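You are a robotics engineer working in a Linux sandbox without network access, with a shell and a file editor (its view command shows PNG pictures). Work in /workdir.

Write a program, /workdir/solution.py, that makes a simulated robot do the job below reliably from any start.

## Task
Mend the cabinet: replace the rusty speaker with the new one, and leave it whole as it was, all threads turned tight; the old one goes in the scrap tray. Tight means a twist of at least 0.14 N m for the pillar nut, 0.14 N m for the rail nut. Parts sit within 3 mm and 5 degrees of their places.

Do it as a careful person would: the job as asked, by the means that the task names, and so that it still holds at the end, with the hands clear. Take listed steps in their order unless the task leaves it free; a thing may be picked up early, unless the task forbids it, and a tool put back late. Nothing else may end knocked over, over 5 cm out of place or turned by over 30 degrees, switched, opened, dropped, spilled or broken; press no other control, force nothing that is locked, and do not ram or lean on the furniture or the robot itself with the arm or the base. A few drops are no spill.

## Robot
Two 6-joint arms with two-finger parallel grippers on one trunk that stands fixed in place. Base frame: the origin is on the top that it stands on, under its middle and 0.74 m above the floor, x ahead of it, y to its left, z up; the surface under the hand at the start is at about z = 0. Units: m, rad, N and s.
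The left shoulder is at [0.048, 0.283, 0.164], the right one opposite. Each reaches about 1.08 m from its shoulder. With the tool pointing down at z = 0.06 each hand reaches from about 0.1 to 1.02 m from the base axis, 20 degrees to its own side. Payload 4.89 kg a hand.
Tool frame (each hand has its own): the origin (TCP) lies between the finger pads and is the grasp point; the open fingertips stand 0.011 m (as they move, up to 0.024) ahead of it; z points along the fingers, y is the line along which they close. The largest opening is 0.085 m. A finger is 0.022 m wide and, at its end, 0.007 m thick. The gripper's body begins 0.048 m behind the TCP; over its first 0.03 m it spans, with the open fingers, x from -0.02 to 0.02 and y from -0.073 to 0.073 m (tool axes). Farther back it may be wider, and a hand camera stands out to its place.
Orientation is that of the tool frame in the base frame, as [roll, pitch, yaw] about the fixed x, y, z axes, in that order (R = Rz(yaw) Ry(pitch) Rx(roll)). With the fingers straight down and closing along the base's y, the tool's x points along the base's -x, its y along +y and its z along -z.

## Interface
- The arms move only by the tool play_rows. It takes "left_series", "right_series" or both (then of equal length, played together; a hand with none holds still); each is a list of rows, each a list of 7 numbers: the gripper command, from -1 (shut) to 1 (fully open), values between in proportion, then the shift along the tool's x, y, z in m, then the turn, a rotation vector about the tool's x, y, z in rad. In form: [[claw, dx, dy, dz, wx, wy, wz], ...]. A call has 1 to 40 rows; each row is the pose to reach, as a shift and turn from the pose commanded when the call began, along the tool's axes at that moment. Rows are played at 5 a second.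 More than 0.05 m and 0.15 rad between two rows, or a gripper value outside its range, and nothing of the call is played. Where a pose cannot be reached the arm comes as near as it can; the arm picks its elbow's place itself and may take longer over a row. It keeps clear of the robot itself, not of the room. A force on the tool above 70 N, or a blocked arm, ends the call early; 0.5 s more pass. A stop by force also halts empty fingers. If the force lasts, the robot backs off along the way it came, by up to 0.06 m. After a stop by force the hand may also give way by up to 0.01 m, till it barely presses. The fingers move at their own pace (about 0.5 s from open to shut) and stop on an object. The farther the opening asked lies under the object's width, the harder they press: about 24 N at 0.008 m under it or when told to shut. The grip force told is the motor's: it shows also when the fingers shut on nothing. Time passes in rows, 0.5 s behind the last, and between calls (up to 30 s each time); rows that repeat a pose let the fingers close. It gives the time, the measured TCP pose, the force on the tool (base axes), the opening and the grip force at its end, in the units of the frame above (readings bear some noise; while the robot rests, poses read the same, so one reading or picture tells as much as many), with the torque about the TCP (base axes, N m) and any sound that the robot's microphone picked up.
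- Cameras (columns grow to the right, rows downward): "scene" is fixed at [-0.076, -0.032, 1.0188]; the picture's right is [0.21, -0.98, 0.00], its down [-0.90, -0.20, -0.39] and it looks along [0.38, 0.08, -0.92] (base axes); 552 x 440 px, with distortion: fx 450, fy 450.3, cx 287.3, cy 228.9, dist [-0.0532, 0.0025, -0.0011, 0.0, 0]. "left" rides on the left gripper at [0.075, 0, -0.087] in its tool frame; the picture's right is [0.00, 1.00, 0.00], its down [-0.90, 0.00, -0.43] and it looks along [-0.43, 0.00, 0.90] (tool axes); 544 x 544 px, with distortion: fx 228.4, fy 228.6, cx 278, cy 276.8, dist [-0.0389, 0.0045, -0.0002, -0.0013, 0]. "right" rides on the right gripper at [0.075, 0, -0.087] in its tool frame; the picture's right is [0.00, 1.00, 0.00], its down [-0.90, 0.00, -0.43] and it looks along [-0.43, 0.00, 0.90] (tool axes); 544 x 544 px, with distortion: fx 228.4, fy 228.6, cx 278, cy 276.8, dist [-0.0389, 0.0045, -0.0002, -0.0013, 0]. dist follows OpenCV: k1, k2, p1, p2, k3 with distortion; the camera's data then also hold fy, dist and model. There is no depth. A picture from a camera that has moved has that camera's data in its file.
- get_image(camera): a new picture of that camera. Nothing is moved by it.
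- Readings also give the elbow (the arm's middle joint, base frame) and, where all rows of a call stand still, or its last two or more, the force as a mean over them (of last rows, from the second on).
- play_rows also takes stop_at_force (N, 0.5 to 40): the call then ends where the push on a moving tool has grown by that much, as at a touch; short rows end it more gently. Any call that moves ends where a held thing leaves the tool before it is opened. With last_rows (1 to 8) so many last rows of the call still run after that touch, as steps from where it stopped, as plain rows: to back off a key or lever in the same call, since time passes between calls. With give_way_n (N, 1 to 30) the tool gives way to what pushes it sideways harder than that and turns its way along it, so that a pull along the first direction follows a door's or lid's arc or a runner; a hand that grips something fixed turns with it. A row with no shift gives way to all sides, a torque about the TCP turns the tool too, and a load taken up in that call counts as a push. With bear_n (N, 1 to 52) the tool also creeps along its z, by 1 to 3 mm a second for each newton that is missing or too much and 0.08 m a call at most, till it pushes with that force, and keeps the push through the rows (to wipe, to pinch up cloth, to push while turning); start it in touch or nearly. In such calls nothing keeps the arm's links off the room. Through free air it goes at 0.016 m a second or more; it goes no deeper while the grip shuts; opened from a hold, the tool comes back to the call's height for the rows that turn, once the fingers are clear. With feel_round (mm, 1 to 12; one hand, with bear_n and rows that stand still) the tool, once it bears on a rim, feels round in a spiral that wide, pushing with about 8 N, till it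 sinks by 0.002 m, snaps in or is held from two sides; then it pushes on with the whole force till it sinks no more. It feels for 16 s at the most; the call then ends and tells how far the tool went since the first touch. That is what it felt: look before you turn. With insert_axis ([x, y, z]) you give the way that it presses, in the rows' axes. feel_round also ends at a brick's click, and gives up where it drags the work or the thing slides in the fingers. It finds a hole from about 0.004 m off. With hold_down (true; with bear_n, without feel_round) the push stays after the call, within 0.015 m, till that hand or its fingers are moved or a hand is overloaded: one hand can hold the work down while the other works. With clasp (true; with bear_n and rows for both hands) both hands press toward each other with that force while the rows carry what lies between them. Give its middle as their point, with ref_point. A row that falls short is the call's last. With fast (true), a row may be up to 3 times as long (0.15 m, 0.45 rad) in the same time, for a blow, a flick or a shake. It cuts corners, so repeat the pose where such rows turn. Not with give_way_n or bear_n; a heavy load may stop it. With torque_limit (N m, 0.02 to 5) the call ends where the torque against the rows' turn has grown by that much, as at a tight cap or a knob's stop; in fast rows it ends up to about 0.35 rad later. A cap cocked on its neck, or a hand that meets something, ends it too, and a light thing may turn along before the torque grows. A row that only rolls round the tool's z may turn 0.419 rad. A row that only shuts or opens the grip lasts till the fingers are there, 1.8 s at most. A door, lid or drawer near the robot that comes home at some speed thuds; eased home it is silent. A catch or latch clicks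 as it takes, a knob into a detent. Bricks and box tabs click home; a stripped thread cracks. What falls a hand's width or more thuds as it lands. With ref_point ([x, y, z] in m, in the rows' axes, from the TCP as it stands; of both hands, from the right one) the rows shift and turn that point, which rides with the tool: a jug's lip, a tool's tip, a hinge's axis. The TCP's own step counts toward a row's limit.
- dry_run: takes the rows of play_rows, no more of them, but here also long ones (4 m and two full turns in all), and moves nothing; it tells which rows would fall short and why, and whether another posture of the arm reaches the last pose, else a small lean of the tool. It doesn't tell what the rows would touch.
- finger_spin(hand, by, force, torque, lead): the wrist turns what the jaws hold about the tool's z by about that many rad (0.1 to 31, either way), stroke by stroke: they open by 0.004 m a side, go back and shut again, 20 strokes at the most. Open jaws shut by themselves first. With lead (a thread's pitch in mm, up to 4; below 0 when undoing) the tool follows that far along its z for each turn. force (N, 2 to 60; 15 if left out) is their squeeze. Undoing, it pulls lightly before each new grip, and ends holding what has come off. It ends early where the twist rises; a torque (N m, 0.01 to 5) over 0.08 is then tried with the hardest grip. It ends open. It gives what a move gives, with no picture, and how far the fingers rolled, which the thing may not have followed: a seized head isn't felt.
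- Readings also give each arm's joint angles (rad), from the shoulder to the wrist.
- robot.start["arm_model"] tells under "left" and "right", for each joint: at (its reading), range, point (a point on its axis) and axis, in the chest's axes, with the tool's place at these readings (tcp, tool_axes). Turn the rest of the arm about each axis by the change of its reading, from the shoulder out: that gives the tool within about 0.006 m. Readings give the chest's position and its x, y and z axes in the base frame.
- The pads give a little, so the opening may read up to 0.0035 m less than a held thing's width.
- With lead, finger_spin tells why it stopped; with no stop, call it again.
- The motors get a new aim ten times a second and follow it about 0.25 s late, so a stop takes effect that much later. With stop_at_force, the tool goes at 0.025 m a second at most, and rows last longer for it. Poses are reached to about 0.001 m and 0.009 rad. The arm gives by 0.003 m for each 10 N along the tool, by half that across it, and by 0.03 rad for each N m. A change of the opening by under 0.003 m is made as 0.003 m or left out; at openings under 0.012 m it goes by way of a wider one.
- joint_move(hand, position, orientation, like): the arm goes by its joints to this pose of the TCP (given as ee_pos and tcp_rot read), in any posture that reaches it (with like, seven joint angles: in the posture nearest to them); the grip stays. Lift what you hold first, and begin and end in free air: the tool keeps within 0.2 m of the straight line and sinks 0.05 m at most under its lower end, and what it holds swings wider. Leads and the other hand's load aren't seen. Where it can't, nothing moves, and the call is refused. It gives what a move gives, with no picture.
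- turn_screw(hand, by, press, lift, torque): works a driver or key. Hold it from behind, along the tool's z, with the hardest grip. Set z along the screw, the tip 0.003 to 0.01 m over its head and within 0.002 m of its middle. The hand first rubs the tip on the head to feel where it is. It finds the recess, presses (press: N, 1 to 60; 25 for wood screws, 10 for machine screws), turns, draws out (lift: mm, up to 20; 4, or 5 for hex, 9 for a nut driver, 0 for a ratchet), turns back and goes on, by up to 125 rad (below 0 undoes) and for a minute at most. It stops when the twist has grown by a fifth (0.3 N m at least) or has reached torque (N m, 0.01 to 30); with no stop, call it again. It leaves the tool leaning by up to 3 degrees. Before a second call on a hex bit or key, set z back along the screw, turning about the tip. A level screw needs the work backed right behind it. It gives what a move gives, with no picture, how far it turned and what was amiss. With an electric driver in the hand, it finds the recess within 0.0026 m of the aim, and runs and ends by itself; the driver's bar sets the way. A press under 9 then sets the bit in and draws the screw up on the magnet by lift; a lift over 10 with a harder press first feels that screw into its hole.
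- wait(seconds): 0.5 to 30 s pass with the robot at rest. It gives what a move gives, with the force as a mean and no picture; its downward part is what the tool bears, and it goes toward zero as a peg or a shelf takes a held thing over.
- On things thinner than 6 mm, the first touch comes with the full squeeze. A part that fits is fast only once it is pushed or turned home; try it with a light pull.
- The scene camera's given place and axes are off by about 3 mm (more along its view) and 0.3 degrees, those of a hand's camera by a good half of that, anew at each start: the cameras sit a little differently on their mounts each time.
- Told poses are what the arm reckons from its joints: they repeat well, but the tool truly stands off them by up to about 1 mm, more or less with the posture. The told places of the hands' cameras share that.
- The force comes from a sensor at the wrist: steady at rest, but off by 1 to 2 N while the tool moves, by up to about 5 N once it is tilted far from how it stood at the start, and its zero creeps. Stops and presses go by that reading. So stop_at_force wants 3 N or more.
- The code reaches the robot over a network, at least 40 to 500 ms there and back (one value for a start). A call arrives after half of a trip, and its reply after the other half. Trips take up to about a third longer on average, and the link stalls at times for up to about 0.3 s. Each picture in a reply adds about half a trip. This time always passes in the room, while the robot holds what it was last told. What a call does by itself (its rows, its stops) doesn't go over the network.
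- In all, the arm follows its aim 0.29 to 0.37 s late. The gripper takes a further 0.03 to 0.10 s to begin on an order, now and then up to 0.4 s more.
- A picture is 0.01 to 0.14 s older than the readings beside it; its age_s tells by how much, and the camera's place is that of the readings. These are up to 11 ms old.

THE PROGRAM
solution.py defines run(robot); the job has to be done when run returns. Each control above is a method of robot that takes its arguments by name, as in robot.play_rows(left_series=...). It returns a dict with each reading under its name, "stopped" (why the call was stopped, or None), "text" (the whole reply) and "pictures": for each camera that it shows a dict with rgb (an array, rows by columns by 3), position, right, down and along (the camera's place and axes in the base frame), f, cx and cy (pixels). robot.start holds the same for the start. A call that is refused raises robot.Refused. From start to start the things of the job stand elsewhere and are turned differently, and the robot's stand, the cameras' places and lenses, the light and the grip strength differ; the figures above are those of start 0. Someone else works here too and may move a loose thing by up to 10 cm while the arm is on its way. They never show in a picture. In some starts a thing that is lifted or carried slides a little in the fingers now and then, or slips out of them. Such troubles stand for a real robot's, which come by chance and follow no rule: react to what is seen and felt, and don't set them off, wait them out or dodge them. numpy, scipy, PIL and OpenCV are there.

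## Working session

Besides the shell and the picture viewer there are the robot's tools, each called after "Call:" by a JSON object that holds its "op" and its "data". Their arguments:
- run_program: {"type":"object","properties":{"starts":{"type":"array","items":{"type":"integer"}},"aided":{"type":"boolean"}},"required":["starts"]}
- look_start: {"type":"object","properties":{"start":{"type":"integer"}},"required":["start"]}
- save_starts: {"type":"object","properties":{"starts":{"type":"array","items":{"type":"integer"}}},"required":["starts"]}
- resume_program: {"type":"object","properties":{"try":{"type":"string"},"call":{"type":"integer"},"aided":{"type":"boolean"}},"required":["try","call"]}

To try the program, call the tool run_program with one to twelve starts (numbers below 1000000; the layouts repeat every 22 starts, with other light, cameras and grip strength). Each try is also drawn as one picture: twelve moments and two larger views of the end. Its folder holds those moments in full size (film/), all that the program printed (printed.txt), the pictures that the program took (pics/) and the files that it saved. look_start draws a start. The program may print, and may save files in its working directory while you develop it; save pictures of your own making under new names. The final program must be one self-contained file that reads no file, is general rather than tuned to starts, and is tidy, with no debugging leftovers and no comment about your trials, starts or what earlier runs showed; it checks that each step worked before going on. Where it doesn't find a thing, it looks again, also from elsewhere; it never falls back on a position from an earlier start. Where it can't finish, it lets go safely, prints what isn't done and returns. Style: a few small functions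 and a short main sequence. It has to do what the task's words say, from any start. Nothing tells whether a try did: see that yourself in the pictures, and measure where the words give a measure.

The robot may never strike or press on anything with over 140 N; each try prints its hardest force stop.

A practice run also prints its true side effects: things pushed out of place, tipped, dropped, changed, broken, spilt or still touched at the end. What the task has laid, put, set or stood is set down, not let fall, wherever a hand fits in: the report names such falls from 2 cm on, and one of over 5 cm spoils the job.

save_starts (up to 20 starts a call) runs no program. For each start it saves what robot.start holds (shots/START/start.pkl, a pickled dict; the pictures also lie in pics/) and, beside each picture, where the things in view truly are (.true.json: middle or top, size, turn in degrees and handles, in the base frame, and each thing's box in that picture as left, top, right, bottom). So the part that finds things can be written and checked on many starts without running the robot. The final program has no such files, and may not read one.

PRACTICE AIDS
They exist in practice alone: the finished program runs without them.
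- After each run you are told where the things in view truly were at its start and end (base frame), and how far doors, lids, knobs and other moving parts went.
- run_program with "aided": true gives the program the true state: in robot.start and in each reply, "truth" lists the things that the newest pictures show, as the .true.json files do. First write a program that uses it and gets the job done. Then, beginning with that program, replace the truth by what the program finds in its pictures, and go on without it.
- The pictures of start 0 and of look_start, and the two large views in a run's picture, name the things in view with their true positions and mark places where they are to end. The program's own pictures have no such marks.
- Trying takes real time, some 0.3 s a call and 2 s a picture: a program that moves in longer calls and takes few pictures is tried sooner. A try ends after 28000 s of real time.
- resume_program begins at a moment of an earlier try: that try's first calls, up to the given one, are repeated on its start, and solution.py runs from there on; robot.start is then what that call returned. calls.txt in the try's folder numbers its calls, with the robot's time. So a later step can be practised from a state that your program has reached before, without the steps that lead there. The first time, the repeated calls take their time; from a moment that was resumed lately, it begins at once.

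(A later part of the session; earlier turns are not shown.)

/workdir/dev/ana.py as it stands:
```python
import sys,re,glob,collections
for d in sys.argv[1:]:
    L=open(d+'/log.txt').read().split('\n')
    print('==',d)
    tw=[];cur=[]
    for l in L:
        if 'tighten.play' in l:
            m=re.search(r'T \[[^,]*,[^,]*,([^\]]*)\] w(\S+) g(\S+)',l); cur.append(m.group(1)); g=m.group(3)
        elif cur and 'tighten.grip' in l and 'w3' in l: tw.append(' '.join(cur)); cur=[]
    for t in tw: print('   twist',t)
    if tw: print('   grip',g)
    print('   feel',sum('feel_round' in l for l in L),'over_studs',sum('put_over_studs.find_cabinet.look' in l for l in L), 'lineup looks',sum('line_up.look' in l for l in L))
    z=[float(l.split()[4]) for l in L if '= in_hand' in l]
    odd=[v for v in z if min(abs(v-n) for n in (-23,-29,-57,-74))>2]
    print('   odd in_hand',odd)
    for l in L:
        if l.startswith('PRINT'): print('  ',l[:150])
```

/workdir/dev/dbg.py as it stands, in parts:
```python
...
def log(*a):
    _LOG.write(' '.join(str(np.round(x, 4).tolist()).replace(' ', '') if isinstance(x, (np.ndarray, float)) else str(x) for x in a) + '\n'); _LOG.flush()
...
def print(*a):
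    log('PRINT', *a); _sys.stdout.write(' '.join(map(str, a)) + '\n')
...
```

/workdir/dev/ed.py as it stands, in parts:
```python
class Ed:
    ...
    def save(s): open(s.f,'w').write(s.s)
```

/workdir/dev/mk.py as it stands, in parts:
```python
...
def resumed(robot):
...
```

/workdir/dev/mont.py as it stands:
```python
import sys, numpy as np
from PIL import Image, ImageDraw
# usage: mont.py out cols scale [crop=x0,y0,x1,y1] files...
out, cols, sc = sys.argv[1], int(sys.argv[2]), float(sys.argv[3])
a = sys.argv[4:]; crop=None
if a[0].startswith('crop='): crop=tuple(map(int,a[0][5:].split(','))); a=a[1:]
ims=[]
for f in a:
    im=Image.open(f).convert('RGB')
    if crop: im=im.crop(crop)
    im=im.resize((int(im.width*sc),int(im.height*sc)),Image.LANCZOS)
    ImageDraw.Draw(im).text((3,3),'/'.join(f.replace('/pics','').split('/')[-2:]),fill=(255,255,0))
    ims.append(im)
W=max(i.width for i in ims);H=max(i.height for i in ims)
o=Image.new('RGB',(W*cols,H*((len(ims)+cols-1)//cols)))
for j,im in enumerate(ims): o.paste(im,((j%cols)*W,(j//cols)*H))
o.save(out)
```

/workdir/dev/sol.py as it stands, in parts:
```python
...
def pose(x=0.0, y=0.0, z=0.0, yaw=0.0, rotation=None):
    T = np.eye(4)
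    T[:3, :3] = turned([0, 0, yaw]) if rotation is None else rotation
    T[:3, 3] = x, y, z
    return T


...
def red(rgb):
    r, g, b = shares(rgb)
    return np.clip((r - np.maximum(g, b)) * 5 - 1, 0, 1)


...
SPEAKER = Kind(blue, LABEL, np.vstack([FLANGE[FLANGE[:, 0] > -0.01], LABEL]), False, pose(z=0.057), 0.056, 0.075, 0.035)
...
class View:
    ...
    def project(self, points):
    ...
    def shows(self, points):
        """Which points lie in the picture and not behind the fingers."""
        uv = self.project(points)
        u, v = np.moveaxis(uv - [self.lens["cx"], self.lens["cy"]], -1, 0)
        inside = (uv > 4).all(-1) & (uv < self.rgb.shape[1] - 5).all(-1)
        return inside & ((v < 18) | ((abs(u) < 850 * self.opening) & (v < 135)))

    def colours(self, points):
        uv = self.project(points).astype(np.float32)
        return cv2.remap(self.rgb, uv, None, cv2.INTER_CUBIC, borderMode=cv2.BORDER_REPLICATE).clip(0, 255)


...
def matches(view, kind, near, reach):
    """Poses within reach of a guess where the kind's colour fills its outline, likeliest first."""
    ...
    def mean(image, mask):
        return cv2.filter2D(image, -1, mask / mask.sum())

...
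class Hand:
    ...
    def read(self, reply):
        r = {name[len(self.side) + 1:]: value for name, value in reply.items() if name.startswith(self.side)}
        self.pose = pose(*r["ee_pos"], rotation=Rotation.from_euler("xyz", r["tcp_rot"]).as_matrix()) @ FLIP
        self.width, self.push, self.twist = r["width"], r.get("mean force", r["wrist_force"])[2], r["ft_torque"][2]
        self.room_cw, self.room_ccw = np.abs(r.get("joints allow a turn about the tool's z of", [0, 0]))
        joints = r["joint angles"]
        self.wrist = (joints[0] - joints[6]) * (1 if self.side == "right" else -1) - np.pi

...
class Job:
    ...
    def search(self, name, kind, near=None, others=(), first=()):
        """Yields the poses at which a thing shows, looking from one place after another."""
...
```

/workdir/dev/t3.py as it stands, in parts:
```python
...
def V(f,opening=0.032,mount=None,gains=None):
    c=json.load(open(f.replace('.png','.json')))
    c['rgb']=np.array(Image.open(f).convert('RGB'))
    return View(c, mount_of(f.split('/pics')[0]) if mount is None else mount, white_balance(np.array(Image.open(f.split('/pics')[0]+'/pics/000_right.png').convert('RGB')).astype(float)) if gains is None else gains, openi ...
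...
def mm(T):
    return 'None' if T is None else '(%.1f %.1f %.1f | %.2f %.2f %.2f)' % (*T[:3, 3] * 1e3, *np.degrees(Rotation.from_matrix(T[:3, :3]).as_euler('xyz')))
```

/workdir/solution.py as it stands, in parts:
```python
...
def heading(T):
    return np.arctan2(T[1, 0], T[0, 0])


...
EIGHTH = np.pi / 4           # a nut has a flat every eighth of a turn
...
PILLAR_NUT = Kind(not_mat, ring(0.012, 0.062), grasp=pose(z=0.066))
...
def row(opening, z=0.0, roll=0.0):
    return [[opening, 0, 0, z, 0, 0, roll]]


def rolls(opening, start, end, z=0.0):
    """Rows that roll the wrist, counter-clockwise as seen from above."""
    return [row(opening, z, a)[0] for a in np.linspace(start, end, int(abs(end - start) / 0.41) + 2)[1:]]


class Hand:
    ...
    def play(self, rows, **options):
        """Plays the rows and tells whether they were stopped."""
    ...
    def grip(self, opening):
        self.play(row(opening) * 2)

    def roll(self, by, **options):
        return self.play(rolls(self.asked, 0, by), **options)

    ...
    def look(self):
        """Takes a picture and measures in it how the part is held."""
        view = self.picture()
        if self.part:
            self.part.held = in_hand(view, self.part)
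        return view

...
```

```bash
cd /workdir; python3 dev/ana.py runs/012* | cut -c1-170
```

```text
== runs/012_start48
   twist 0.09 0.12 0.22 0.28 0.24
   twist 0.16 0.11 0.25 0.22 0.36
   twist 0.06 0.08 0.17 0.12 0.19 0.24 0.27 0.31
   twist 0.19 0.21 0.23 0.37
   twist 0.04 0.16 0.22 0.2 0.26 0.22 0.33
   twist 0.14 0.18 0.18 0.29 0.41
   grip 33
   feel 1 over_studs 0 lineup looks 26
   odd in_hand [-26.5, -65.7, -66.3, -65.3, -66.2, -65.7, -65.7, -65.7, -65.7, -65.7, -65.7, -66.0, -66.0, -66.0, -66.0, -66.0, -66.0, -66.1, -66.1, -66.1, -66.1, -66.1, 
   PRINT The speaker is replaced and all nuts are tight.
== runs/012_start49
   twist 0.18 0.26 0.26 0.22
   twist 0.06 0.07 0.11 0.15 0.21 0.15 0.31 0.34
   twist 0.16 0.2 0.28 0.27
   twist 0.19 0.27 0.27
   twist 0.03 0.02 0.05 0.07 0.07 0.23 0.13 0.25 0.23 0.22 0.37
   twist -0.09 0.04 0.13 0.14 0.12 0.17 0.26 0.26 0.27
   grip 33
   feel 1 over_studs 0 lineup looks 23
   odd in_hand [-65.4, -65.1, -64.8, -65.3, -66.4, -66.4, -66.3, -65.7, -65.6, -65.6, -65.5, -66.3, -66.1, -66.1, -66.1, -66.1, -66.1, -65.2, -65.2, -65.2, -65.1, -26.3, 
   PRINT The speaker is replaced and all nuts are tight.
== runs/012_start50
   twist 0.15 0.21 0.23 0.33
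   twist -0.07 0.07 0.08 0.1 0.18 0.14 0.15 0.23 0.36
   twist 0.16 0.28 0.26 0.37
   twist 0.02 0.08 0.1 0.1 0.17 0.13 0.29 0.32
   twist 0.1 0.23 0.25 0.2 0.4
   twist 0.13 0.06 0.18 0.26 0.27 0.35
   grip 32
   feel 0 over_studs 0 lineup looks 23
   odd in_hand [-26.8, -65.5, -65.2, -66.7, -65.3, -66.1, -66.1, -66.1, -66.1, -66.1, -66.1, -65.7, -65.7, -65.7, -65.7, -63.7, -63.7, -63.7, -63.7, -66.1, -66.1, -66.1, 
   PRINT The speaker is replaced and all nuts are tight.
== runs/012_start51
   twist 0.2 0.18 0.18 0.17 0.17
   twist 0.15 0.16 0.24 0.16 0.13
   twist 0.19 0.19 0.15 0.17
   twist 0.15 0.16 0.15 0.14 0.17
   grip 22
   feel 0 over_studs 0 lineup looks 11
   odd in_hand [-26.3, -25.3, -64.9, -65.4, -66.2, -67.3, -66.1, -63.7, -63.7, -63.7, -66.2, -66.2, -66.2, -66.2, -65.9, -65.8, -65.9, -65.8, -65.8, -65.8, -65.8, -65.8, 
   PRINT Stopped: a nut doesn't get tight. Not done: install pillar nut, install rail, install rail nut, install rail nut
== runs/012_start52
   twist 0.16 0.24 0.25 0.34
   twist 0.08 0.09 0.1 0.14 0.21 0.22 0.27 0.41
   twist 0.05 0.0 0.07 0.1 0.12 0.19 0.3 0.31
   twist 0.11 0.21 0.23 0.28
   twist 0.06 0.21 0.2 0.32
   twist 0.13 0.06 0.24 0.16 0.3 0.36
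   grip 43
   feel 1 over_studs 0 lineup looks 26
   odd in_hand [-26.1, -25.2, -64.2, -65.2, -64.9, -65.6, -60.2, -60.2, -65.0, -64.9, -64.9, -64.9, -64.9, -64.9, -65.8, -65.7, -65.7, -65.8, -65.7, -65.7, -65.6, -65.6, 
   PRINT The speaker is replaced and all nuts are tight.
== runs/012_start53
   twist 0.17 0.2 0.3 0.31
   twist 0.2 0.17 0.24 0.42
   twist 0.02 0.04 0.08 0.14 0.12 0.24 0.17 0.35
   twist 0.17 0.23 0.27 0.37
   twist 0.09 0.21 0.13 0.26 0.21 0.33
   twist -0.04 -0.04 0.01 0.12 0.15 0.11 0.14 0.24 0.2 0.28
   grip 33
   feel 0 over_studs 0 lineup looks 27
   odd in_hand [-26.2, -63.5, -65.8, -65.5, -65.6, -66.1, -66.1, -66.1, -66.1, -66.1, -65.8, -65.8, -65.8, -65.8, -65.8, -65.8, -66.7, -66.7, -66.7, -66.7, -66.7, -66.7, 
   PRINT The speaker is replaced and all nuts are tight.
== runs/012_start54
   twist 0.23 0.15 0.33 0.33
   twist 0.18 0.25 0.31
   twist 0.15 0.18 0.2 0.26 0.34
   twist 0.21 0.25 0.28
   twist 0.08 0.0 -0.04 -0.11 0.05 0.18 0.12 0.27 0.14 0.39
   twist 0.13 0.18 0.17 0.16 0.28 0.32
   grip 34
   feel 0 over_studs 0 lineup looks 22
   odd in_hand [-26.5, -26.7, -65.1, -65.6, -65.4, -65.0, -65.7, -65.7, -65.7, -65.7, -65.7, -65.7, -65.7, -65.7, -65.8, -65.9, -65.9, -65.9, -65.5, -65.5, -65.5, -65.5, 
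   PRINT The speaker is replaced and all nuts are tight.
== runs/012_start55
   twist 0.07 -0.01 0.1 0.2 0.15 0.17 0.31 0.22 0.34
   twist 0.24 0.28 0.29
   twist 0.2 0.24 0.25 0.3
   twist 0.14 0.16 0.0 -0.04 0.18 0.19 0.24 0.36
   twist 0.07 0.28 0.22 0.32
   twist 0.12 0.14 0.26 0.1 0.32 0.29 0.35
   grip 43
   feel 0 over_studs 0 lineup looks 22
   odd in_hand [-26.8, -25.9, -65.1, -64.6, -66.1, -65.7, -66.3, -66.2, -66.2, -66.2, -66.3, -66.3, -66.3, -66.5, -66.5, -66.5, -65.7, -65.7, -65.7, -65.7, -65.7, -65.7, 
   PRINT the fingers missed the rail nut
   PRINT The speaker is replaced and all nuts are tight.
== runs/012_start56
   twist 0.06 0.06 0.11 0.14 0.16 0.28 0.26 0.19
   twist 0.0 0.02 0.18 0.2 0.21
   twist 0.04 0.08 0.09 0.12 0.16 0.22 0.22 0.18 0.19 0.17
   twist 0.05 0.04 0.07 0.12 0.16 0.19 0.24 0.17 0.23 0.22
   twist 0.12 0.11 0.24 0.23 0.26
   twist 0.07 0.06 -0.02 0.11 0.12 0.14 0.2 0.18 0.3 0.23 0.27
   grip 20
   feel 1 over_studs 0 lineup looks 23
   odd in_hand [-26.9, -65.8, -65.5, -66.4, -67.1, -65.7, -65.7, -65.7, -65.6, -65.6, -65.6, -65.6, -66.4, -66.4, -66.5, -66.4, -66.4, -66.5, -66.0, -66.0, -66.0, -66.0, 
   PRINT The speaker is replaced and all nuts are tight.
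== runs/012_start57
   twist 0.18 0.2 0.28 0.28
   twist 0.16 0.22 0.24 0.28
   twist 0.14 0.2 0.23 0.23 0.32
   twist 0.13 0.24 0.23 0.26
   twist 0.09 0.1 0.23 0.21 0.18 0.23 0.25
   twist 0.0 0.04 0.09 0.12 0.11 0.13 0.23 0.18 0.3 0.29
   grip 29
   feel 2 over_studs 0 lineup looks 21
   odd in_hand [-64.5, -65.5, -65.8, -66.3, -66.5, -66.5, -66.5, -66.5, -66.5, -66.5, -65.8, -65.8, -65.8, -65.8, -65.8, -65.8, -65.6, -65.7, -65.7, -65.6, -66.2, -66.3, 
   PRINT the fingers missed the rail
   PRINT The speaker is replaced and all nuts are tight.
== runs/012_start58
   feel 0 over_studs 0 lineup looks 0
   odd in_hand [-25.9, -64.3, -63.9, -64.1, -66.0]
   PRINT Stopped: the new speaker isn't found. Not done: install new speaker, install pillar nut, install pillar nut, install pillar nut, install pillar 
== runs/012_start59
   twist 0.17 0.21 0.19 0.35
   twist 0.06 0.07 0.09 0.12 0.12 0.19 0.22 0.29 0.25
   twist 0.18 0.23 0.26 0.25
   twist 0.03 0.07 0.06 0.1 0.15 0.19 0.26 0.27
   twist -0.03 0.06 0.09 0.07 0.16 0.13 0.17 0.33 0.32
   twist 0.08 0.16 0.18 0.29 0.3
   grip 32
   feel 2 over_studs 0 lineup looks 29
   odd in_hand [-26.6, -26.1, -65.3, -65.3, -65.2, -66.4, -65.9, -65.9, -65.9, -65.9, -65.9, -65.9, -66.9, -66.9, -66.9, -66.9, -65.5, -65.5, -65.5, -65.5, -65.9, -65.9, 
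   PRINT the new speaker doesn't go onto its studs
   PRINT The speaker is replaced and all nuts are tight.
```

```bash
cd /workdir && grep -n -B3 -A1 "tighten" runs/012_start51/log.txt | cut -c1-200; grep -n "pillar n" runs/012_start51/log.txt | cut -c1-200 | tail -22
```

```text
453-293 run_down.roll.play t799 [245.4,-84.0,85.2] q-5.29 F [0.3,-2.6,-0.3] T [-0.26,0.14,0.03] w22.1 g23 {'torque_limit': 0.15}  
454-294 fasten.run_down.play t804 [245.5,-84.0,85.3] q0.20 F [0.3,-2.6,0.3] T [-0.06,0.05,0.01] w22.1 g19   
455-295 run_down.roll.play t807 [244.8,-83.7,84.7] q-3.55 F [-1.2,0.3,-0.7] T [0.0,0.17,-0.16] w22.1 g19 {'torque_limit': 0.15} STOP12: the torque grew by the amount asked; the 
456:296 fasten.tighten.play t809 [245.0,-83.8,84.7] q-3.59 F [0.3,-0.2,-0.5] T [-0.02,0.01,0.2] w22.1 g19   
457:297 fasten.tighten.play t811 [245.0,-83.7,84.7] q-3.70 F [0.4,0.4,-0.7] T [-0.06,0.06,0.18] w22.3 g19   
458:298 fasten.tighten.play t812 [244.9,-83.6,84.7] q-3.79 F [0.4,0.4,-1.0] T [0.01,0.09,0.18] w22.3 g20   
459:299 fasten.tighten.play t814 [244.9,-83.5,84.6] q-3.90 F [0.8,0.5,-1.2] T [-0.07,0.1,0.17] w23.2 g21   
460:300 fasten.tighten.play t815 [244.9,-83.5,84.6] q-4.00 F [0.4,0.5,-0.8] T [-0.09,0.07,0.17] w23.7 g22   
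461:301 tighten.grip.play t817 [244.9,-83.5,84.5] q-4.00 F [0.3,0.3,-0.8] T [-0.03,0.05,0.0] w32.4 g0   
462-302 rise.go.play t818 [244.5,-83.8,115.2] q-4.00 F [0.3,0.4,-0.6] T [-0.08,0.0,-0.01] w32.4 g0   
--
521-343 run_down.roll.play t916 [161.2,-90.5,85.8] q-5.13 F [0.8,0.6,-0.9] T [-0.1,0.12,0.02] w22.1 g23 {'torque_limit': 0.15}  
522-344 fasten.run_down.play t922 [161.7,-90.4,85.4] q0.37 F [0.0,0.9,-0.2] T [-0.08,0.03,0.02] w22.1 g19   
523-345 run_down.roll.play t925 [160.9,-90.4,84.9] q-3.55 F [1.2,-0.4,-1.4] T [-0.01,0.09,-0.22] w22.1 g19 {'torque_limit': 0.15} STOP12: the torque grew by the amount asked; the 
524:346 fasten.tighten.play t927 [160.8,-90.4,84.9] q-3.63 F [0.6,0.6,-0.6] T [-0.18,0.12,0.15] w22.1 g20   
525:347 fasten.tighten.play t928 [160.7,-90.3,84.9] q-3.73 F [0.5,0.2,-0.3] T [0.08,-0.04,0.16] w22.3 g20   
526:348 fasten.tighten.play t930 [160.7,-90.2,84.8] q-3.83 F [0.5,0.6,-0.6] T [-0.09,0.05,0.24] w22.3 g20   
527:349 fasten.tighten.play t932 [160.7,-90.2,84.8] q-3.93 F [0.5,0.8,-0.4] T [-0.13,0.13,0.16] w23.2 g22   
528:350 fasten.tighten.play t934 [160.7,-90.1,84.7] q-4.03 F [0.7,0.6,-1.0] T [-0.05,0.06,0.13] w23.7 g22   
529:351 tighten.grip.play t935 [160.7,-90.1,84.7] q-4.04 F [0.5,0.4,-1.0] T [-0.04,0.05,-0.01] w32.4 g0   
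530-352 rise.go.play t936 [160.9,-90.1,115.6] q-4.04 F [0.5,0.4,-1.3] T [-0.05,0.09,-0.02] w32.4 g0   
--
593-395 run_down.roll.play t1035 [154.4,-7.6,85.2] q-5.03 F [0.0,0.4,-0.7] T [-0.06,0.02,0.01] w23.7 g24 {'torque_limit': 0.15}  
594-396 fasten.run_down.play t1041 [154.8,-7.3,85.3] q0.47 F [0.7,0.4,-1.1] T [-0.01,0.09,0.01] w23.7 g24   
595-397 run_down.roll.play t1044 [155.1,-7.5,84.6] q-3.29 F [0.6,-0.5,-1.3] T [0.07,0.1,-0.27] w22.1 g21 {'torque_limit': 0.15} STOP11: the torque grew by the amount asked; the 
596:398 fasten.tighten.play t1046 [155.0,-7.5,84.6] q-3.36 F [0.3,0.2,-0.6] T [-0.07,-0.01,0.19] w22.3 g20   
597:399 fasten.tighten.play t1047 [155.0,-7.6,84.6] q-3.46 F [0.8,-0.2,-0.6] T [0.02,0.05,0.19] w22.3 g20   
598:400 fasten.tighten.play t1049 [154.9,-7.6,84.5] q-3.56 F [0.5,-0.1,-0.8] T [0.0,0.06,0.15] w23.2 g21   
599:401 fasten.tighten.play t1050 [154.9,-7.6,84.5] q-3.66 F [0.4,0.2,-1.0] T [-0.13,0.12,0.17] w23.7 g23   
600:402 tighten.grip.play t1052 [154.9,-7.6,84.4] q-3.67 F [0.6,0.4,-1.1] T [-0.03,0.07,-0.01] w32.4 g0   
601-403 rise.go.play t1053 [155.0,-7.4,115.2] q-3.66 F [0.6,0.1,-1.2] T [-0.04,0.07,-0.03] w32.4 g0   
--
660-444 run_down.roll.play t1152 [238.4,-0.8,85.5] q-5.29 F [1.0,4.6,-0.8] T [-0.08,0.08,0.0] w22.1 g24 {'torque_limit': 0.15}  
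661-445 fasten.run_down.play t1159 [238.4,-1.2,85.2] q0.21 F [0.6,1.5,-0.6] T [-0.04,0.1,-0.01] w22.1 g19   
662-446 run_down.roll.play t1162 [238.3,-1.2,84.8] q-3.76 F [-0.9,-0.1,0.1] T [-0.01,0.01,-0.21] w22.1 g19 {'torque_limit': 0.15} STOP13: the torque grew by the amount asked; the 
663:447 fasten.tighten.play t1163 [238.3,-1.2,84.8] q-3.83 F [0.7,0.3,-1.1] T [-0.1,0.09,0.15] w22.1 g19   
664:448 fasten.tighten.play t1165 [238.2,-1.2,84.8] q-3.93 F [0.3,0.0,-0.8] T [0.03,0.06,0.16] w22.3 g19   
665:449 fasten.tighten.play t1167 [238.2,-1.2,84.7] q-4.03 F [0.7,0.4,-0.7] T [0.02,0.13,0.15] w22.3 g19   
666:450 fasten.tighten.play t1168 [238.2,-1.1,84.7] q-4.13 F [0.9,0.4,-0.9] T [-0.04,0.08,0.14] w23.2 g21   
667:451 fasten.tighten.play t1170 [238.2,-1.1,84.6] q-4.23 F [1.0,0.6,-0.5] T [-0.07,0.08,0.17] w23.7 g22   
668:452 tighten.grip.play t1172 [238.2,-1.1,84.6] q-4.24 F [0.9,0.5,-0.7] T [-0.05,0.1,-0.02] w32.4 g0   
669-PRINT Stopped: a nut doesn't get tight. Not done: install pillar nut, install rail, install rail nut, install rail nut
466:306 search.look.picture LOOK practice [212,-44,54] y-86 t0; pillar n [245,-84,50] y-35 t0
479:313 move.pick_up.picture LOOK pillar n [321,-395,31] y-13 t1
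486:318 find_cabinet.look.picture LOOK pillar n [199,-43,164] y4 t0
491:320 line_up.look.picture LOOK pillar n [160,-91,71] y4 t1
495:322 line_up.look.picture LOOK pillar n [160,-91,70] y4 t1
499:324 put_over_studs.look.picture LOOK pillar n [161,-90,57] y4 t1
507:330 fasten.look.picture LOOK pillar n [161,-90,55] y-86 t0
534:356 search.look.picture LOOK practice [212,-45,54] y-86 t0; pillar n [161,-91,50] y-36 t0
554:368 find_cabinet.look.picture LOOK pillar n [200,-44,165] y-20 t1
559:370 line_up.look.picture LOOK pillar n [155,-7,70] y-19 t0
563:372 line_up.look.picture LOOK pillar n [154,-6,70] y-19 t0
567:374 line_up.look.picture LOOK pillar n [155,-7,70] y-19 t1
571:376 put_over_studs.look.picture LOOK pillar n [155,-7,58] y-19 t0
579:382 fasten.look.picture LOOK pillar n [155,-7,55] y-109 t0
605:407 search.look.picture LOOK practice [212,-45,54] y-85 t0; new spea [199,-47,42] y-85 t0; pillar n [154,-7,50] y-60 t0; pillar n [161,-91,50] y-35 t0; pillar n [244,-85,50] y-35 t0
618:414 move.pick_up.picture LOOK pillar n [335,-484,31] y-35 t0
625:419 find_cabinet.look.picture LOOK pillar n [200,-46,165] y-8 t0
630:421 line_up.look.picture LOOK pillar n [238,-1,71] y-7 t0
634:423 line_up.look.picture LOOK pillar n [238,-2,71] y-7 t0
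638:425 put_over_studs.look.picture LOOK pillar n [238,-2,57] y-7 t1
646:431 fasten.look.picture LOOK pillar n [154,-8,50] y-60 t0; pillar n [238,-1,55] y-87 t0
669:PRINT Stopped: a nut doesn't get tight. Not done: install pillar nut, install rail, install rail nut, install rail nut
```

```bash
cd /workdir && awk '$1>=222' runs/012_start58/log.txt | sed -n '/^222/,$p' | cut -c1-200 | tail -70; ls runs/012_start58/pics | tail -14
```

```text
222 travel.go.play t621 [242.7,250.5,106.8] q-1.57 F [0.2,0.1,-4.2] T [-0.01,0.04,0.02] w56.2 g25   
223 scrap.look.picture LOOK rusty sp [242,250,76] y-90 t0
    = settle (242.2 249.5 50.3 | 0.02 -0.76 -90.35)
    = agree [0.91, 0.9, 0.52, 0.51, 0.48]
    = in_hand (0.8 -0.4 -56.6 | 0.10 -0.59 -0.21)
    = fit (243.1 253.5 -0.0 | -0.00 0.00 -89.73) 0.76
    = refine (243.1 253.5 -0.0 | -0.00 0.00 -89.73)
224 set_down.look.picture LOOK 
    = settle (242.1 249.5 50.4 | -0.03 -0.54 -90.34)
    = agree [0.92, 0.91, 0.9, 0.89, 0.63]
    = in_hand (0.7 -0.3 -56.4 | 0.07 -0.35 -0.20)
225 set_down.go.play t624 [244.3,249.2,72.2] q-1.57 F [0.3,0.3,-4.2] T [-0.04,0.08,0.01] w56.2 g24   
226 touch.go.play t626 [244.3,249.6,61.1] q-1.56 F [0.4,-0.5,-2.2] T [-0.04,0.25,-0.01] w56.2 g25 {'stop_at_force': 4} STOP6: the force on the tool changed by as much  
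227 let_go.grip.play t628 [244.2,249.6,61.1] q-1.56 F [0.2,0.5,-0.6] T [-0.13,0.08,0.0] w75.6 g0   
228 rise.go.play t629 [244.0,249.5,120.7] q-1.56 F [0.2,-0.3,-0.1] T [0.04,0.06,-0.03] w75.6 g0   
229 set_down.look.picture LOOK rusty sp [244,249,30] y-90 t0
    = settle (244.3 248.7 4.3 | 0.19 -0.75 -89.77)
    = agree [0.88, 0.87, 0.6, 0.59, 0.58]
    = stands_at True
    = fit (243.3 249.8 -0.0 | 0.00 -0.00 -90.05) 0.97
    = refine (243.3 249.8 -0.0 | 0.00 -0.00 -90.05)
230 rise.go.play t631 [243.9,249.2,199.6] q-1.56 F [0.7,0.0,-0.6] T [0.01,0.12,-0.02] w75.6 g0   
231 travel.go.play t634 [280.6,-30.4,318.8] q-3.14 F [0.5,0.2,0.1] T [-0.04,0.1,0.0] w75.6 g0   
232 search.look.picture LOOK 
    = fit (59.5 238.1 0.0 | -0.00 -0.00 -44.22) 0.79
    = refine (59.5 238.1 0.0 | -0.00 -0.00 -44.22)
    = find (59.5 238.1 0.0 | -0.00 -0.00 -44.22)
233 travel.go.play t640 [59.0,238.6,201.9] q-0.77 F [0.3,0.2,-0.3] T [-0.02,0.06,0.01] w75.6 g0   
234 travel.go.play t641 [57.8,238.8,111.9] q-0.77 F [0.7,1.0,0.5] T [-0.13,0.13,0.02] w75.6 g0   
235 pick_up.look.picture LOOK new spea [29,192,26] y-46 t0
    = find None
236 rise.go.play t642 [58.6,238.6,200.0] q-0.77 F [0.7,-0.3,-0.8] T [0.04,0.11,-0.01] w75.6 g0   
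237 travel.go.play t645 [220.8,169.6,299.5] q-2.00 F [0.8,0.2,-0.6] T [-0.03,0.13,-0.01] w75.6 g0   
238 search.look.picture LOOK new spea [8,156,26] y-55 t0
    = refine None
    = find None
239 travel.go.play t650 [330.1,-359.4,322.3] q-2.00 F [-0.1,1.5,0.1] T [-0.23,0.01,-0.01] w75.6 g0   
240 search.look.picture LOOK 
    = find None
241 travel.go.play t653 [450.1,-420.1,339.7] q-3.14 F [-0.2,-0.3,-0.3] T [0.02,0.0,0.0] w75.6 g0   
242 search.look.picture LOOK 
    = find None
243 travel.go.play t657 [250.2,-149.7,319.1] q-4.21 F [0.5,1.1,-0.2] T [-0.14,0.08,0.01] w75.6 g0   
244 search.look.picture LOOK 
    = find None
PRINT Stopped: the new speaker isn't found. Not done: install new speaker, install pillar nut, install pillar nut, install pillar nut, install pillar nut, install rail, install rail nut, install rail 
272_right.json
272_right.png
276_right.json
276_right.png
279_right.json
279_right.png
282_right.json
282_right.png
284_right.json
284_right.png
286_right.json
286_right.png
288_right.json
288_right.png
```

```bash
cd /workdir && python3 dev/mont.py tmp/a.png 3 0.9 runs/012_start58/pics/{276,279,282,284,288}_right.png runs/012_start58/pics/000_scene.png
```

```text
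(no output)
```

View /workdir/tmp/a.png

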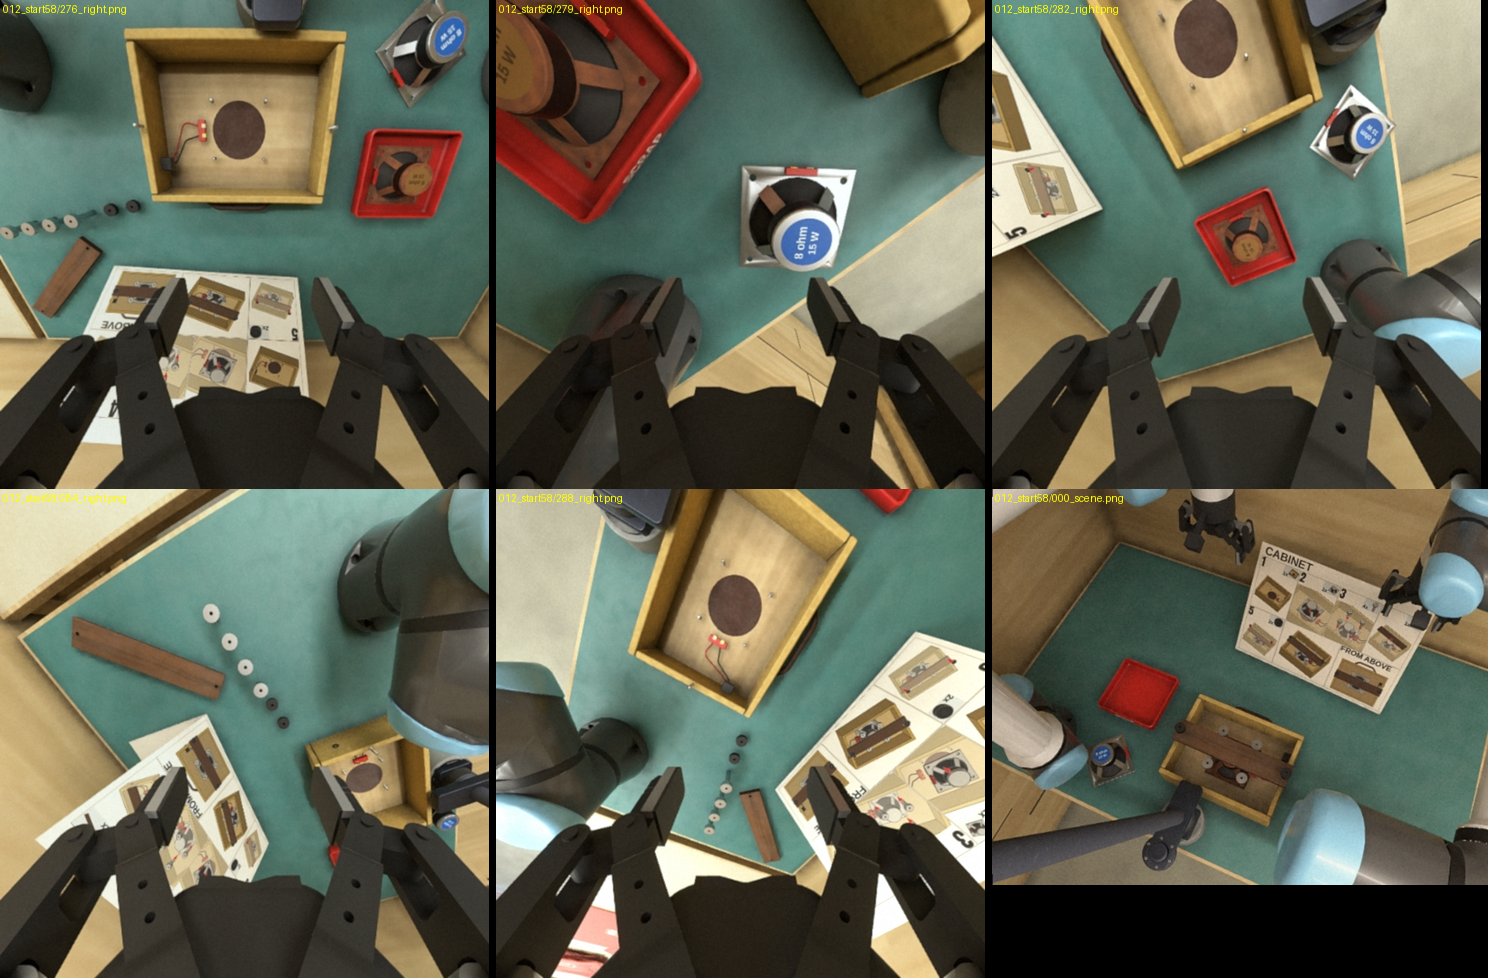

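```bash
cd /workdir && cat > dev/t7.py <<'E'
from t3 import *
v=V('/workdir/runs/012_start58/pics/282_right.png',0.075)
ms=matches(v,SPEAKER,pose(0.22,0.17,0,-1.6),0.4); print([mm(m) for m in ms])
T=ms[0]
a = np.radians(np.arange(0, 360, 2))
for rs,z in (((0.046, 0.048, 0.05),0.012),((0.042,0.044,0.046),0.012),((0.05,0.052,0.054),0.012)):
    points = T[:3, 3] + np.array([[[r * np.cos(b), r * np.sin(b), z] for b in a] for r in rs])
    redness = gaussian_filter1d((red(v.colours(points)) * v.shows(points)).mean(0), 7, mode="wrap")
    print(redness.max(), np.degrees(a[redness.argmax()]))
im=cv2.resize(v.rgb.clip(0,255).astype(np.uint8),None,fx=6,fy=6,interpolation=cv2.INTER_CUBIC)
points = T[:3, 3] + np.array([[r * np.cos(b), r * np.sin(b), 0.012] for b in a for r in (0.048,)])
for u in v.project(points): cv2.circle(im,tuple((u*6+2.5).astype(int).tolist()),1,(0,255,0),-1)
Image.fromarray(im[80*6:220*6,340*6:480*6]).save('/workdir/tmp/a.png')
E
cd dev && python3 t7.py
```

```text
['(8.0 156.0 0.0 | 0.00 0.00 -91.67)']
0.13276966 306.0
0.016291143 308.0
0.1736575 308.0
```

View /workdir/tmp/a.png

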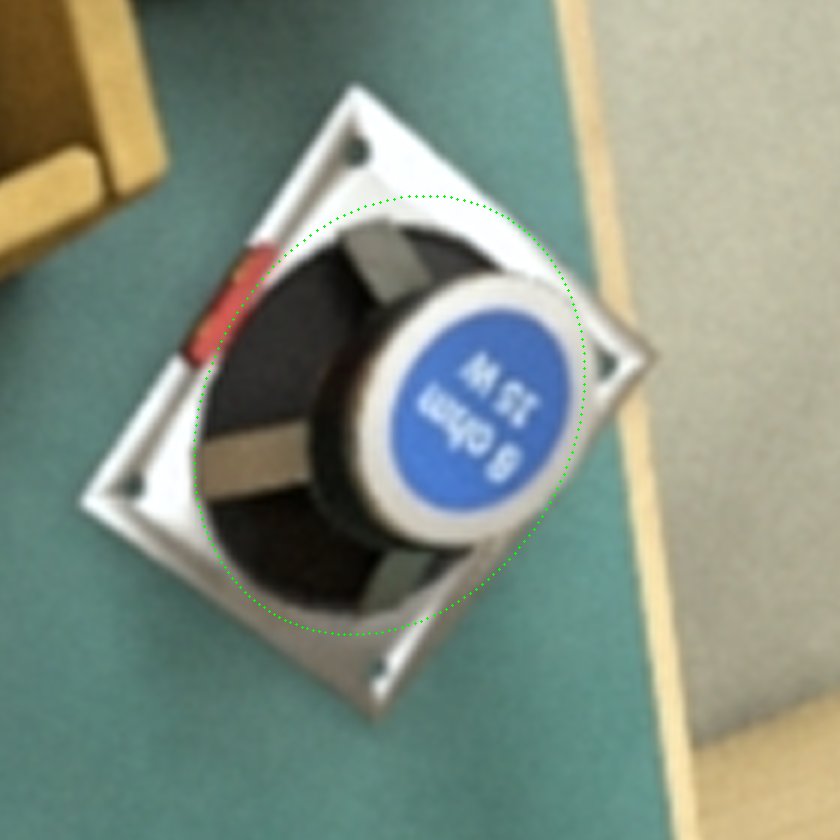

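```bash
cd /workdir && cat > dev/tq.py <<'E'
import sys,re,glob,numpy as np
for d in sys.argv[1:]:
    L=open(d+'/log.txt').read().split('\n')
    tr=[]  # (line, name, xyz, yaw)
    for i,l in enumerate(L):
        if ' LOOK' in l:
            for m in re.finditer(r'(pillar n|rail nut) \[(-?\d+),(-?\d+),(-?\d+)\] y(-?\d+) t(\d+)',l):
                tr.append((i,m.group(1),np.array([int(m.group(k)) for k in (2,3,4)]),int(m.group(5))))
    i=0
    while i<len(L):
        if 'tighten.play' in L[i]:
            j=i; tw=[]; q=[]; w=[]
            while 'tighten' in L[j]:
                if 'tighten.play' in L[j]:
                    m=re.search(r'q(\S+) F.*T \[[^,]*,[^,]*,([^\]]*)\] w(\S+) g(\S+)',L[j]); tw.append(float(m.group(2))); q.append(float(m.group(1))); w.append(m.group(3)); g=m.group(4)
                    p=np.array(eval(re.search(r'\[[^\]]*\]',L[j]).group(0)))
                j+=1
            near=[t for t in tr if np.linalg.norm(t[2][:2]-p[:2])<8]
            fl=max(k for k in range(i) if 'fasten.look' in L[k])
            cap=[t for t in near if t[0]<=fl]; fin=[t for t in near if t[0]>j]
            if fin: print(d[-11:],cap[-1][1],'beyond',(cap[-1][3]+90-fin[0][3])%360,'(',(cap[-2][3]-fin[0][3])%360,') g',g,'w',w[-1],'tw',tw)
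            i=j
        i+=1
E
python3 dev/tq.py runs/012*
```

```text
012_start48 pillar n beyond 51 ( 51 ) g 34 w 22.4 tw [0.09, 0.12, 0.22, 0.28, 0.24]
012_start48 pillar n beyond 49 ( 53 ) g 41 w 22.1 tw [0.16, 0.11, 0.25, 0.22, 0.36]
012_start48 pillar n beyond 49 ( 49 ) g 40 w 22.4 tw [0.06, 0.08, 0.17, 0.12, 0.19, 0.24, 0.27, 0.31]
012_start48 pillar n beyond 51 ( 51 ) g 34 w 22.4 tw [0.19, 0.21, 0.23, 0.37]
012_start48 rail nut beyond 62 ( 62 ) g 34 w 22.4 tw [0.04, 0.16, 0.22, 0.2, 0.26, 0.22, 0.33]
012_start49 pillar n beyond 59 ( 47 ) g 32 w 22.4 tw [0.18, 0.26, 0.26, 0.22]
012_start49 pillar n beyond 48 ( 48 ) g 38 w 22.4 tw [0.06, 0.07, 0.11, 0.15, 0.21, 0.15, 0.31, 0.34]
012_start49 pillar n beyond 46 ( 45 ) g 32 w 22.4 tw [0.16, 0.2, 0.28, 0.27]
012_start49 pillar n beyond 55 ( 46 ) g 32 w 22.4 tw [0.19, 0.27, 0.27]
012_start49 rail nut beyond 62 ( 62 ) g 39 w 22.4 tw [0.03, 0.02, 0.05, 0.07, 0.07, 0.23, 0.13, 0.25, 0.23, 0.22, 0.37]
012_start50 pillar n beyond 47 ( 46 ) g 40 w 21.9 tw [0.15, 0.21, 0.23, 0.33]
012_start50 pillar n beyond 50 ( 50 ) g 38 w 22.5 tw [-0.07, 0.07, 0.08, 0.1, 0.18, 0.14, 0.15, 0.23, 0.36]
012_start50 pillar n beyond 49 ( 49 ) g 33 w 22.5 tw [0.16, 0.28, 0.26, 0.37]
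012_start50 pillar n beyond 49 ( 49 ) g 38 w 22.5 tw [0.02, 0.08, 0.1, 0.1, 0.17, 0.13, 0.29, 0.32]
012_start50 rail nut beyond 51 ( 50 ) g 32 w 22.5 tw [0.1, 0.23, 0.25, 0.2, 0.4]
012_start51 pillar n beyond 40 ( 39 ) g 22 w 23.7 tw [0.2, 0.18, 0.18, 0.17, 0.17]
012_start51 pillar n beyond 40 ( 40 ) g 22 w 23.7 tw [0.15, 0.16, 0.24, 0.16, 0.13]
012_start51 pillar n beyond 41 ( 41 ) g 23 w 23.7 tw [0.19, 0.19, 0.15, 0.17]
012_start52 pillar n beyond 54 ( 49 ) g 35 w 22.0 tw [0.16, 0.24, 0.25, 0.34]
012_start52 pillar n beyond 49 ( 49 ) g 43 w 22.0 tw [0.08, 0.09, 0.1, 0.14, 0.21, 0.22, 0.27, 0.41]
012_start52 pillar n beyond 46 ( 47 ) g 42 w 22.0 tw [0.05, 0.0, 0.07, 0.1, 0.12, 0.19, 0.3, 0.31]
012_start52 pillar n beyond 46 ( 46 ) g 43 w 22.0 tw [0.11, 0.21, 0.23, 0.28]
012_start52 rail nut beyond 47 ( 47 ) g 36 w 22.4 tw [0.06, 0.21, 0.2, 0.32]
012_start53 pillar n beyond 48 ( 48 ) g 31 w 22.4 tw [0.17, 0.2, 0.3, 0.31]
012_start53 pillar n beyond 52 ( 53 ) g 37 w 22.4 tw [0.2, 0.17, 0.24, 0.42]
012_start53 pillar n beyond 49 ( 49 ) g 37 w 22.4 tw [0.02, 0.04, 0.08, 0.14, 0.12, 0.24, 0.17, 0.35]
012_start53 pillar n beyond 110 ( 110 ) g 31 w 22.4 tw [0.17, 0.23, 0.27, 0.37]
012_start53 rail nut beyond 59 ( 59 ) g 31 w 22.4 tw [0.09, 0.21, 0.13, 0.26, 0.21, 0.33]
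012_start54 pillar n beyond 51 ( 50 ) g 40 w 22.3 tw [0.23, 0.15, 0.33, 0.33]
012_start54 pillar n beyond 45 ( 45 ) g 40 w 22.0 tw [0.18, 0.25, 0.31]
012_start54 pillar n beyond 52 ( 53 ) g 42 w 22.3 tw [0.15, 0.18, 0.2, 0.26, 0.34]
012_start54 pillar n beyond 48 ( 48 ) g 41 w 22.0 tw [0.21, 0.25, 0.28]
012_start54 rail nut beyond 54 ( 54 ) g 40 w 22.3 tw [0.08, 0.0, -0.04, -0.11, 0.05, 0.18, 0.12, 0.27, 0.14, 0.39]
012_start55 pillar n beyond 53 ( 53 ) g 42 w 22.1 tw [0.07, -0.01, 0.1, 0.2, 0.15, 0.17, 0.31, 0.22, 0.34]
012_start55 pillar n beyond 46 ( 45 ) g 36 w 22.1 tw [0.24, 0.28, 0.29]
012_start55 pillar n beyond 48 ( 49 ) g 35 w 22.1 tw [0.2, 0.24, 0.25, 0.3]
012_start55 pillar n beyond 48 ( 48 ) g 42 w 22.1 tw [0.14, 0.16, 0.0, -0.04, 0.18, 0.19, 0.24, 0.36]
012_start55 rail nut beyond 46 ( 49 ) g 36 w 22.4 tw [0.07, 0.28, 0.22, 0.32]
012_start56 pillar n beyond 41 ( 41 ) g 20 w 23.2 tw [0.06, 0.06, 0.11, 0.14, 0.16, 0.28, 0.26, 0.19]
012_start56 pillar n beyond 45 ( 46 ) g 20 w 23.7 tw [0.0, 0.02, 0.18, 0.2, 0.21]
012_start56 pillar n beyond 43 ( 43 ) g 22 w 23.7 tw [0.04, 0.08, 0.09, 0.12, 0.16, 0.22, 0.22, 0.18, 0.19, 0.17]
012_start56 pillar n beyond 45 ( 45 ) g 22 w 23.7 tw [0.05, 0.04, 0.07, 0.12, 0.16, 0.19, 0.24, 0.17, 0.23, 0.22]
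012_start56 rail nut beyond 49 ( 49 ) g 18 w 22.3 tw [0.12, 0.11, 0.24, 0.23, 0.26]
012_start57 pillar n beyond 47 ( 46 ) g 27 w 22.4 tw [0.18, 0.2, 0.28, 0.28]
012_start57 pillar n beyond 47 ( 47 ) g 34 w 22.4 tw [0.16, 0.22, 0.24, 0.28]
012_start57 pillar n beyond 52 ( 51 ) g 33 w 22.4 tw [0.14, 0.2, 0.23, 0.23, 0.32]
012_start57 pillar n beyond 49 ( 49 ) g 28 w 22.4 tw [0.13, 0.24, 0.23, 0.26]
012_start57 rail nut beyond 57 ( 56 ) g 29 w 23.2 tw [0.09, 0.1, 0.23, 0.21, 0.18, 0.23, 0.25]
012_start59 pillar n beyond 48 ( 48 ) g 31 w 22.5 tw [0.17, 0.21, 0.19, 0.35]
012_start59 pillar n beyond 48 ( 48 ) g 29 w 22.8 tw [0.06, 0.07, 0.09, 0.12, 0.12, 0.19, 0.22, 0.29, 0.25]
012_start59 pillar n beyond 48 ( 48 ) g 28 w 22.5 tw [0.18, 0.23, 0.26, 0.25]
012_start59 pillar n beyond 45 ( 45 ) g 28 w 22.5 tw [0.03, 0.07, 0.06, 0.1, 0.15, 0.19, 0.26, 0.27]
012_start59 rail nut beyond 49 ( 49 ) g 28 w 22.5 tw [-0.03, 0.06, 0.09, 0.07, 0.16, 0.13, 0.17, 0.33, 0.32]
```

```bash
cd /workdir && grep -l finger_spin runs/*/calls.txt runs/*/solution.py 2>/dev/null | head; grep -n "finger_spin" dev/*.py | cut -c1-200 | head -20; grep -h -i "spin" runs/00[3-7]*/log.txt runs/00[3-7]*/printed.txt 2>/dev/null | cut -c1-330 | head -30
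```

```text
runs/004_start0/calls.txt
runs/007_start1/calls.txt
runs/004_start0/solution.py
runs/007_start1/solution.py
dev/e2.py:10:        r = R.take(robot.finger_spin(hand='right', by=-31, lead=-1.0, force=20, torque=0.5)); R.sync()
dev/e5.py:46:            h.read(robot.finger_spin(hand='right',by=10,force=30,torque=0.25,lead=0.8)); h.aim=h.pose; h.asked=0.032; h.look()
## spin t: 73.8 | ee_pos: [0.1731, -0.1708, 0.1253] | tcp_rot: [3.14, 0.014, 0.174] | wrist_force: [-0.7, 0.4, -0.4] | mean force: [-0.62, 0.37, -0.48] | ft_torque: [-0.06, -0.11, 0.0] | width: 0.0344 | gripper_force: 0.0 | joint angles: [0.628, -0.534, 0.0, 2.529, 1.983, 1.566, -2.688] | fingers rolled: -14.312 | strokes: 6 STO
## spin t: 151.8 | ee_pos: [0.1727, -0.1709, 0.1274] | tcp_rot: [3.136, 0.009, 0.18] | wrist_force: [-0.4, 0.6, 0.2] | mean force: [-0.49, 0.57, 0.02] | ft_torque: [-0.08, -0.06, 0.02] | width: 0.0344 | gripper_force: 0.1 | joint angles: [0.634, -0.538, 0.0, 2.525, 1.977, 1.571, -2.686] | fingers rolled: -15.708 | strokes: 6 STO
## spin t: 197.4 | ee_pos: [0.172, -0.1708, 0.1329] | tcp_rot: [3.136, 0.002, 0.173] | wrist_force: [-0.1, 0.5, -0.6] | ft_torque: [-0.08, -0.03, -0.01] | width: 0.022 | gripper_force: 23.6 | joint angles: [0.639, -0.55, 0.0, 2.515, 1.962, 1.574, -2.676] | fingers rolled: -9.425 | strokes: 4 | stopped: it has come off its thread
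```

```bash
cd /workdir && cat > dev/exp.py <<'E'

def _run(robot):
    job = resumed(robot); hand = job.hand; kind = PILLAR_NUT
    def yaw(tag):
        hand.grip(kind.opening); hand.look()
        print(tag, [t['yaw'] for t in robot.truth if t['name']=='pillar nut' and abs(t['centre'][0]-hand.pose[0,3])<0.01 and abs(t['centre'][1]-hand.pose[1,3])<0.01], 'hand', round(np.degrees(heading(hand.pose))))
        return [t['yaw'] for t in robot.truth if t['name']=='pillar nut' and abs(t['centre'][0]-hand.pose[0,3])<0.01 and abs(t['centre'][1]-hand.pose[1,3])<0.01][0]
    def reset():
        y = np.radians(yaw('at'))
        k = np.round((-2.0 - y) / EIGHTH)
        hand.roll(y + k * EIGHTH - hand.wrist)
        hand.grip(kind.squeeze); hand.play(rolls(kind.squeeze, 0, 0.8)); y = np.radians(yaw('loosened'))
        k = np.round((-1.0 - y) / EIGHTH)
        hand.roll(y + k * EIGHTH - hand.wrist)
    yaw('start'); reset()
    # 1: told to shut, slow
    hand.grip(0.0001)
    for _ in range(14): hand.play(row(0.0001, 0, -0.1) * 3)
    yaw('shut slow'); reset()
    hand.grip(kind.squeeze)
    for _ in range(14): hand.play(row(kind.squeeze, 0, -0.1) * 3)
    yaw('13 slow'); reset()
    hand.grip(kind.squeeze); hand.play(rolls(kind.squeeze, 0, -2.4)); yaw('2 rad/s'); reset()
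    hand.grip(0.0001); hand.play(rolls(0.0001, 0, -2.4)); yaw('2 rad/s shut'); reset()
    r = robot.finger_spin(hand='right', by=3, force=60, torque=0.25); hand.read(r); hand.aim = hand.pose; print(r['text'][-400:]); yaw('spin'); reset()
    hand.grip(0.0001); hand.play([row(0.0001, 0, -0.05 * k)[0] for k in range(1, 40)]); yaw('0.25 rad/s shut')
E
python3 dev/mk.py runs/012_start51 dev/exp.py && tail -50 solution.py | head -20
```

```text
def settle(*a):
    _best.clear(); r = _settle(*a); log('    = agree', sorted(set(_best))[::-1][:5]); return r
_run = run
def print(*a):
    log('PRINT', *a); _sys.stdout.write(' '.join(map(str, a)) + '\n')
def run(robot):
    _run(_Spy(robot))

def resumed(robot):
    robot.start = dict(robot.start, pictures={s: dict(rgb=np.random.rand(9, 9, 3) + 99) for s in ('left', 'right')})
    for k, v in dict(left_ee_pos=[0, 0, 0]).items(): robot.start.setdefault(k, v)
    job = Job(robot)
    job.hand.gains, job.hand.mount = np.float32([1.022352933883667, 1.0, 1.0064383745193481]), np.array([0.00276, 0.00038, 0.00318, -5.9999999999999995e-05, 0.00035, -0.00134])
    tops = np.array([[0.24627000000000002, -0.08291, 0.08106000000000001], [0.16279, -0.08937, 0.08117], [0.15619, -0.005809999999999999, 0.08105], [0.2398, 0.00074, 0.08075]])
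    along = tops[0] + tops[1] - tops[2] - tops[3]
    job.cabinet = pose(*tops.mean(0)[:2], 0, np.arctan2(along[1], along[0]))
    job.rim = pose(0.2009, -0.0443, 0, np.radians(-85.66))
    job.rim_to_cabinet = inv(job.rim) @ job.cabinet
    job.hand.asked = job.hand.width
    return job
```

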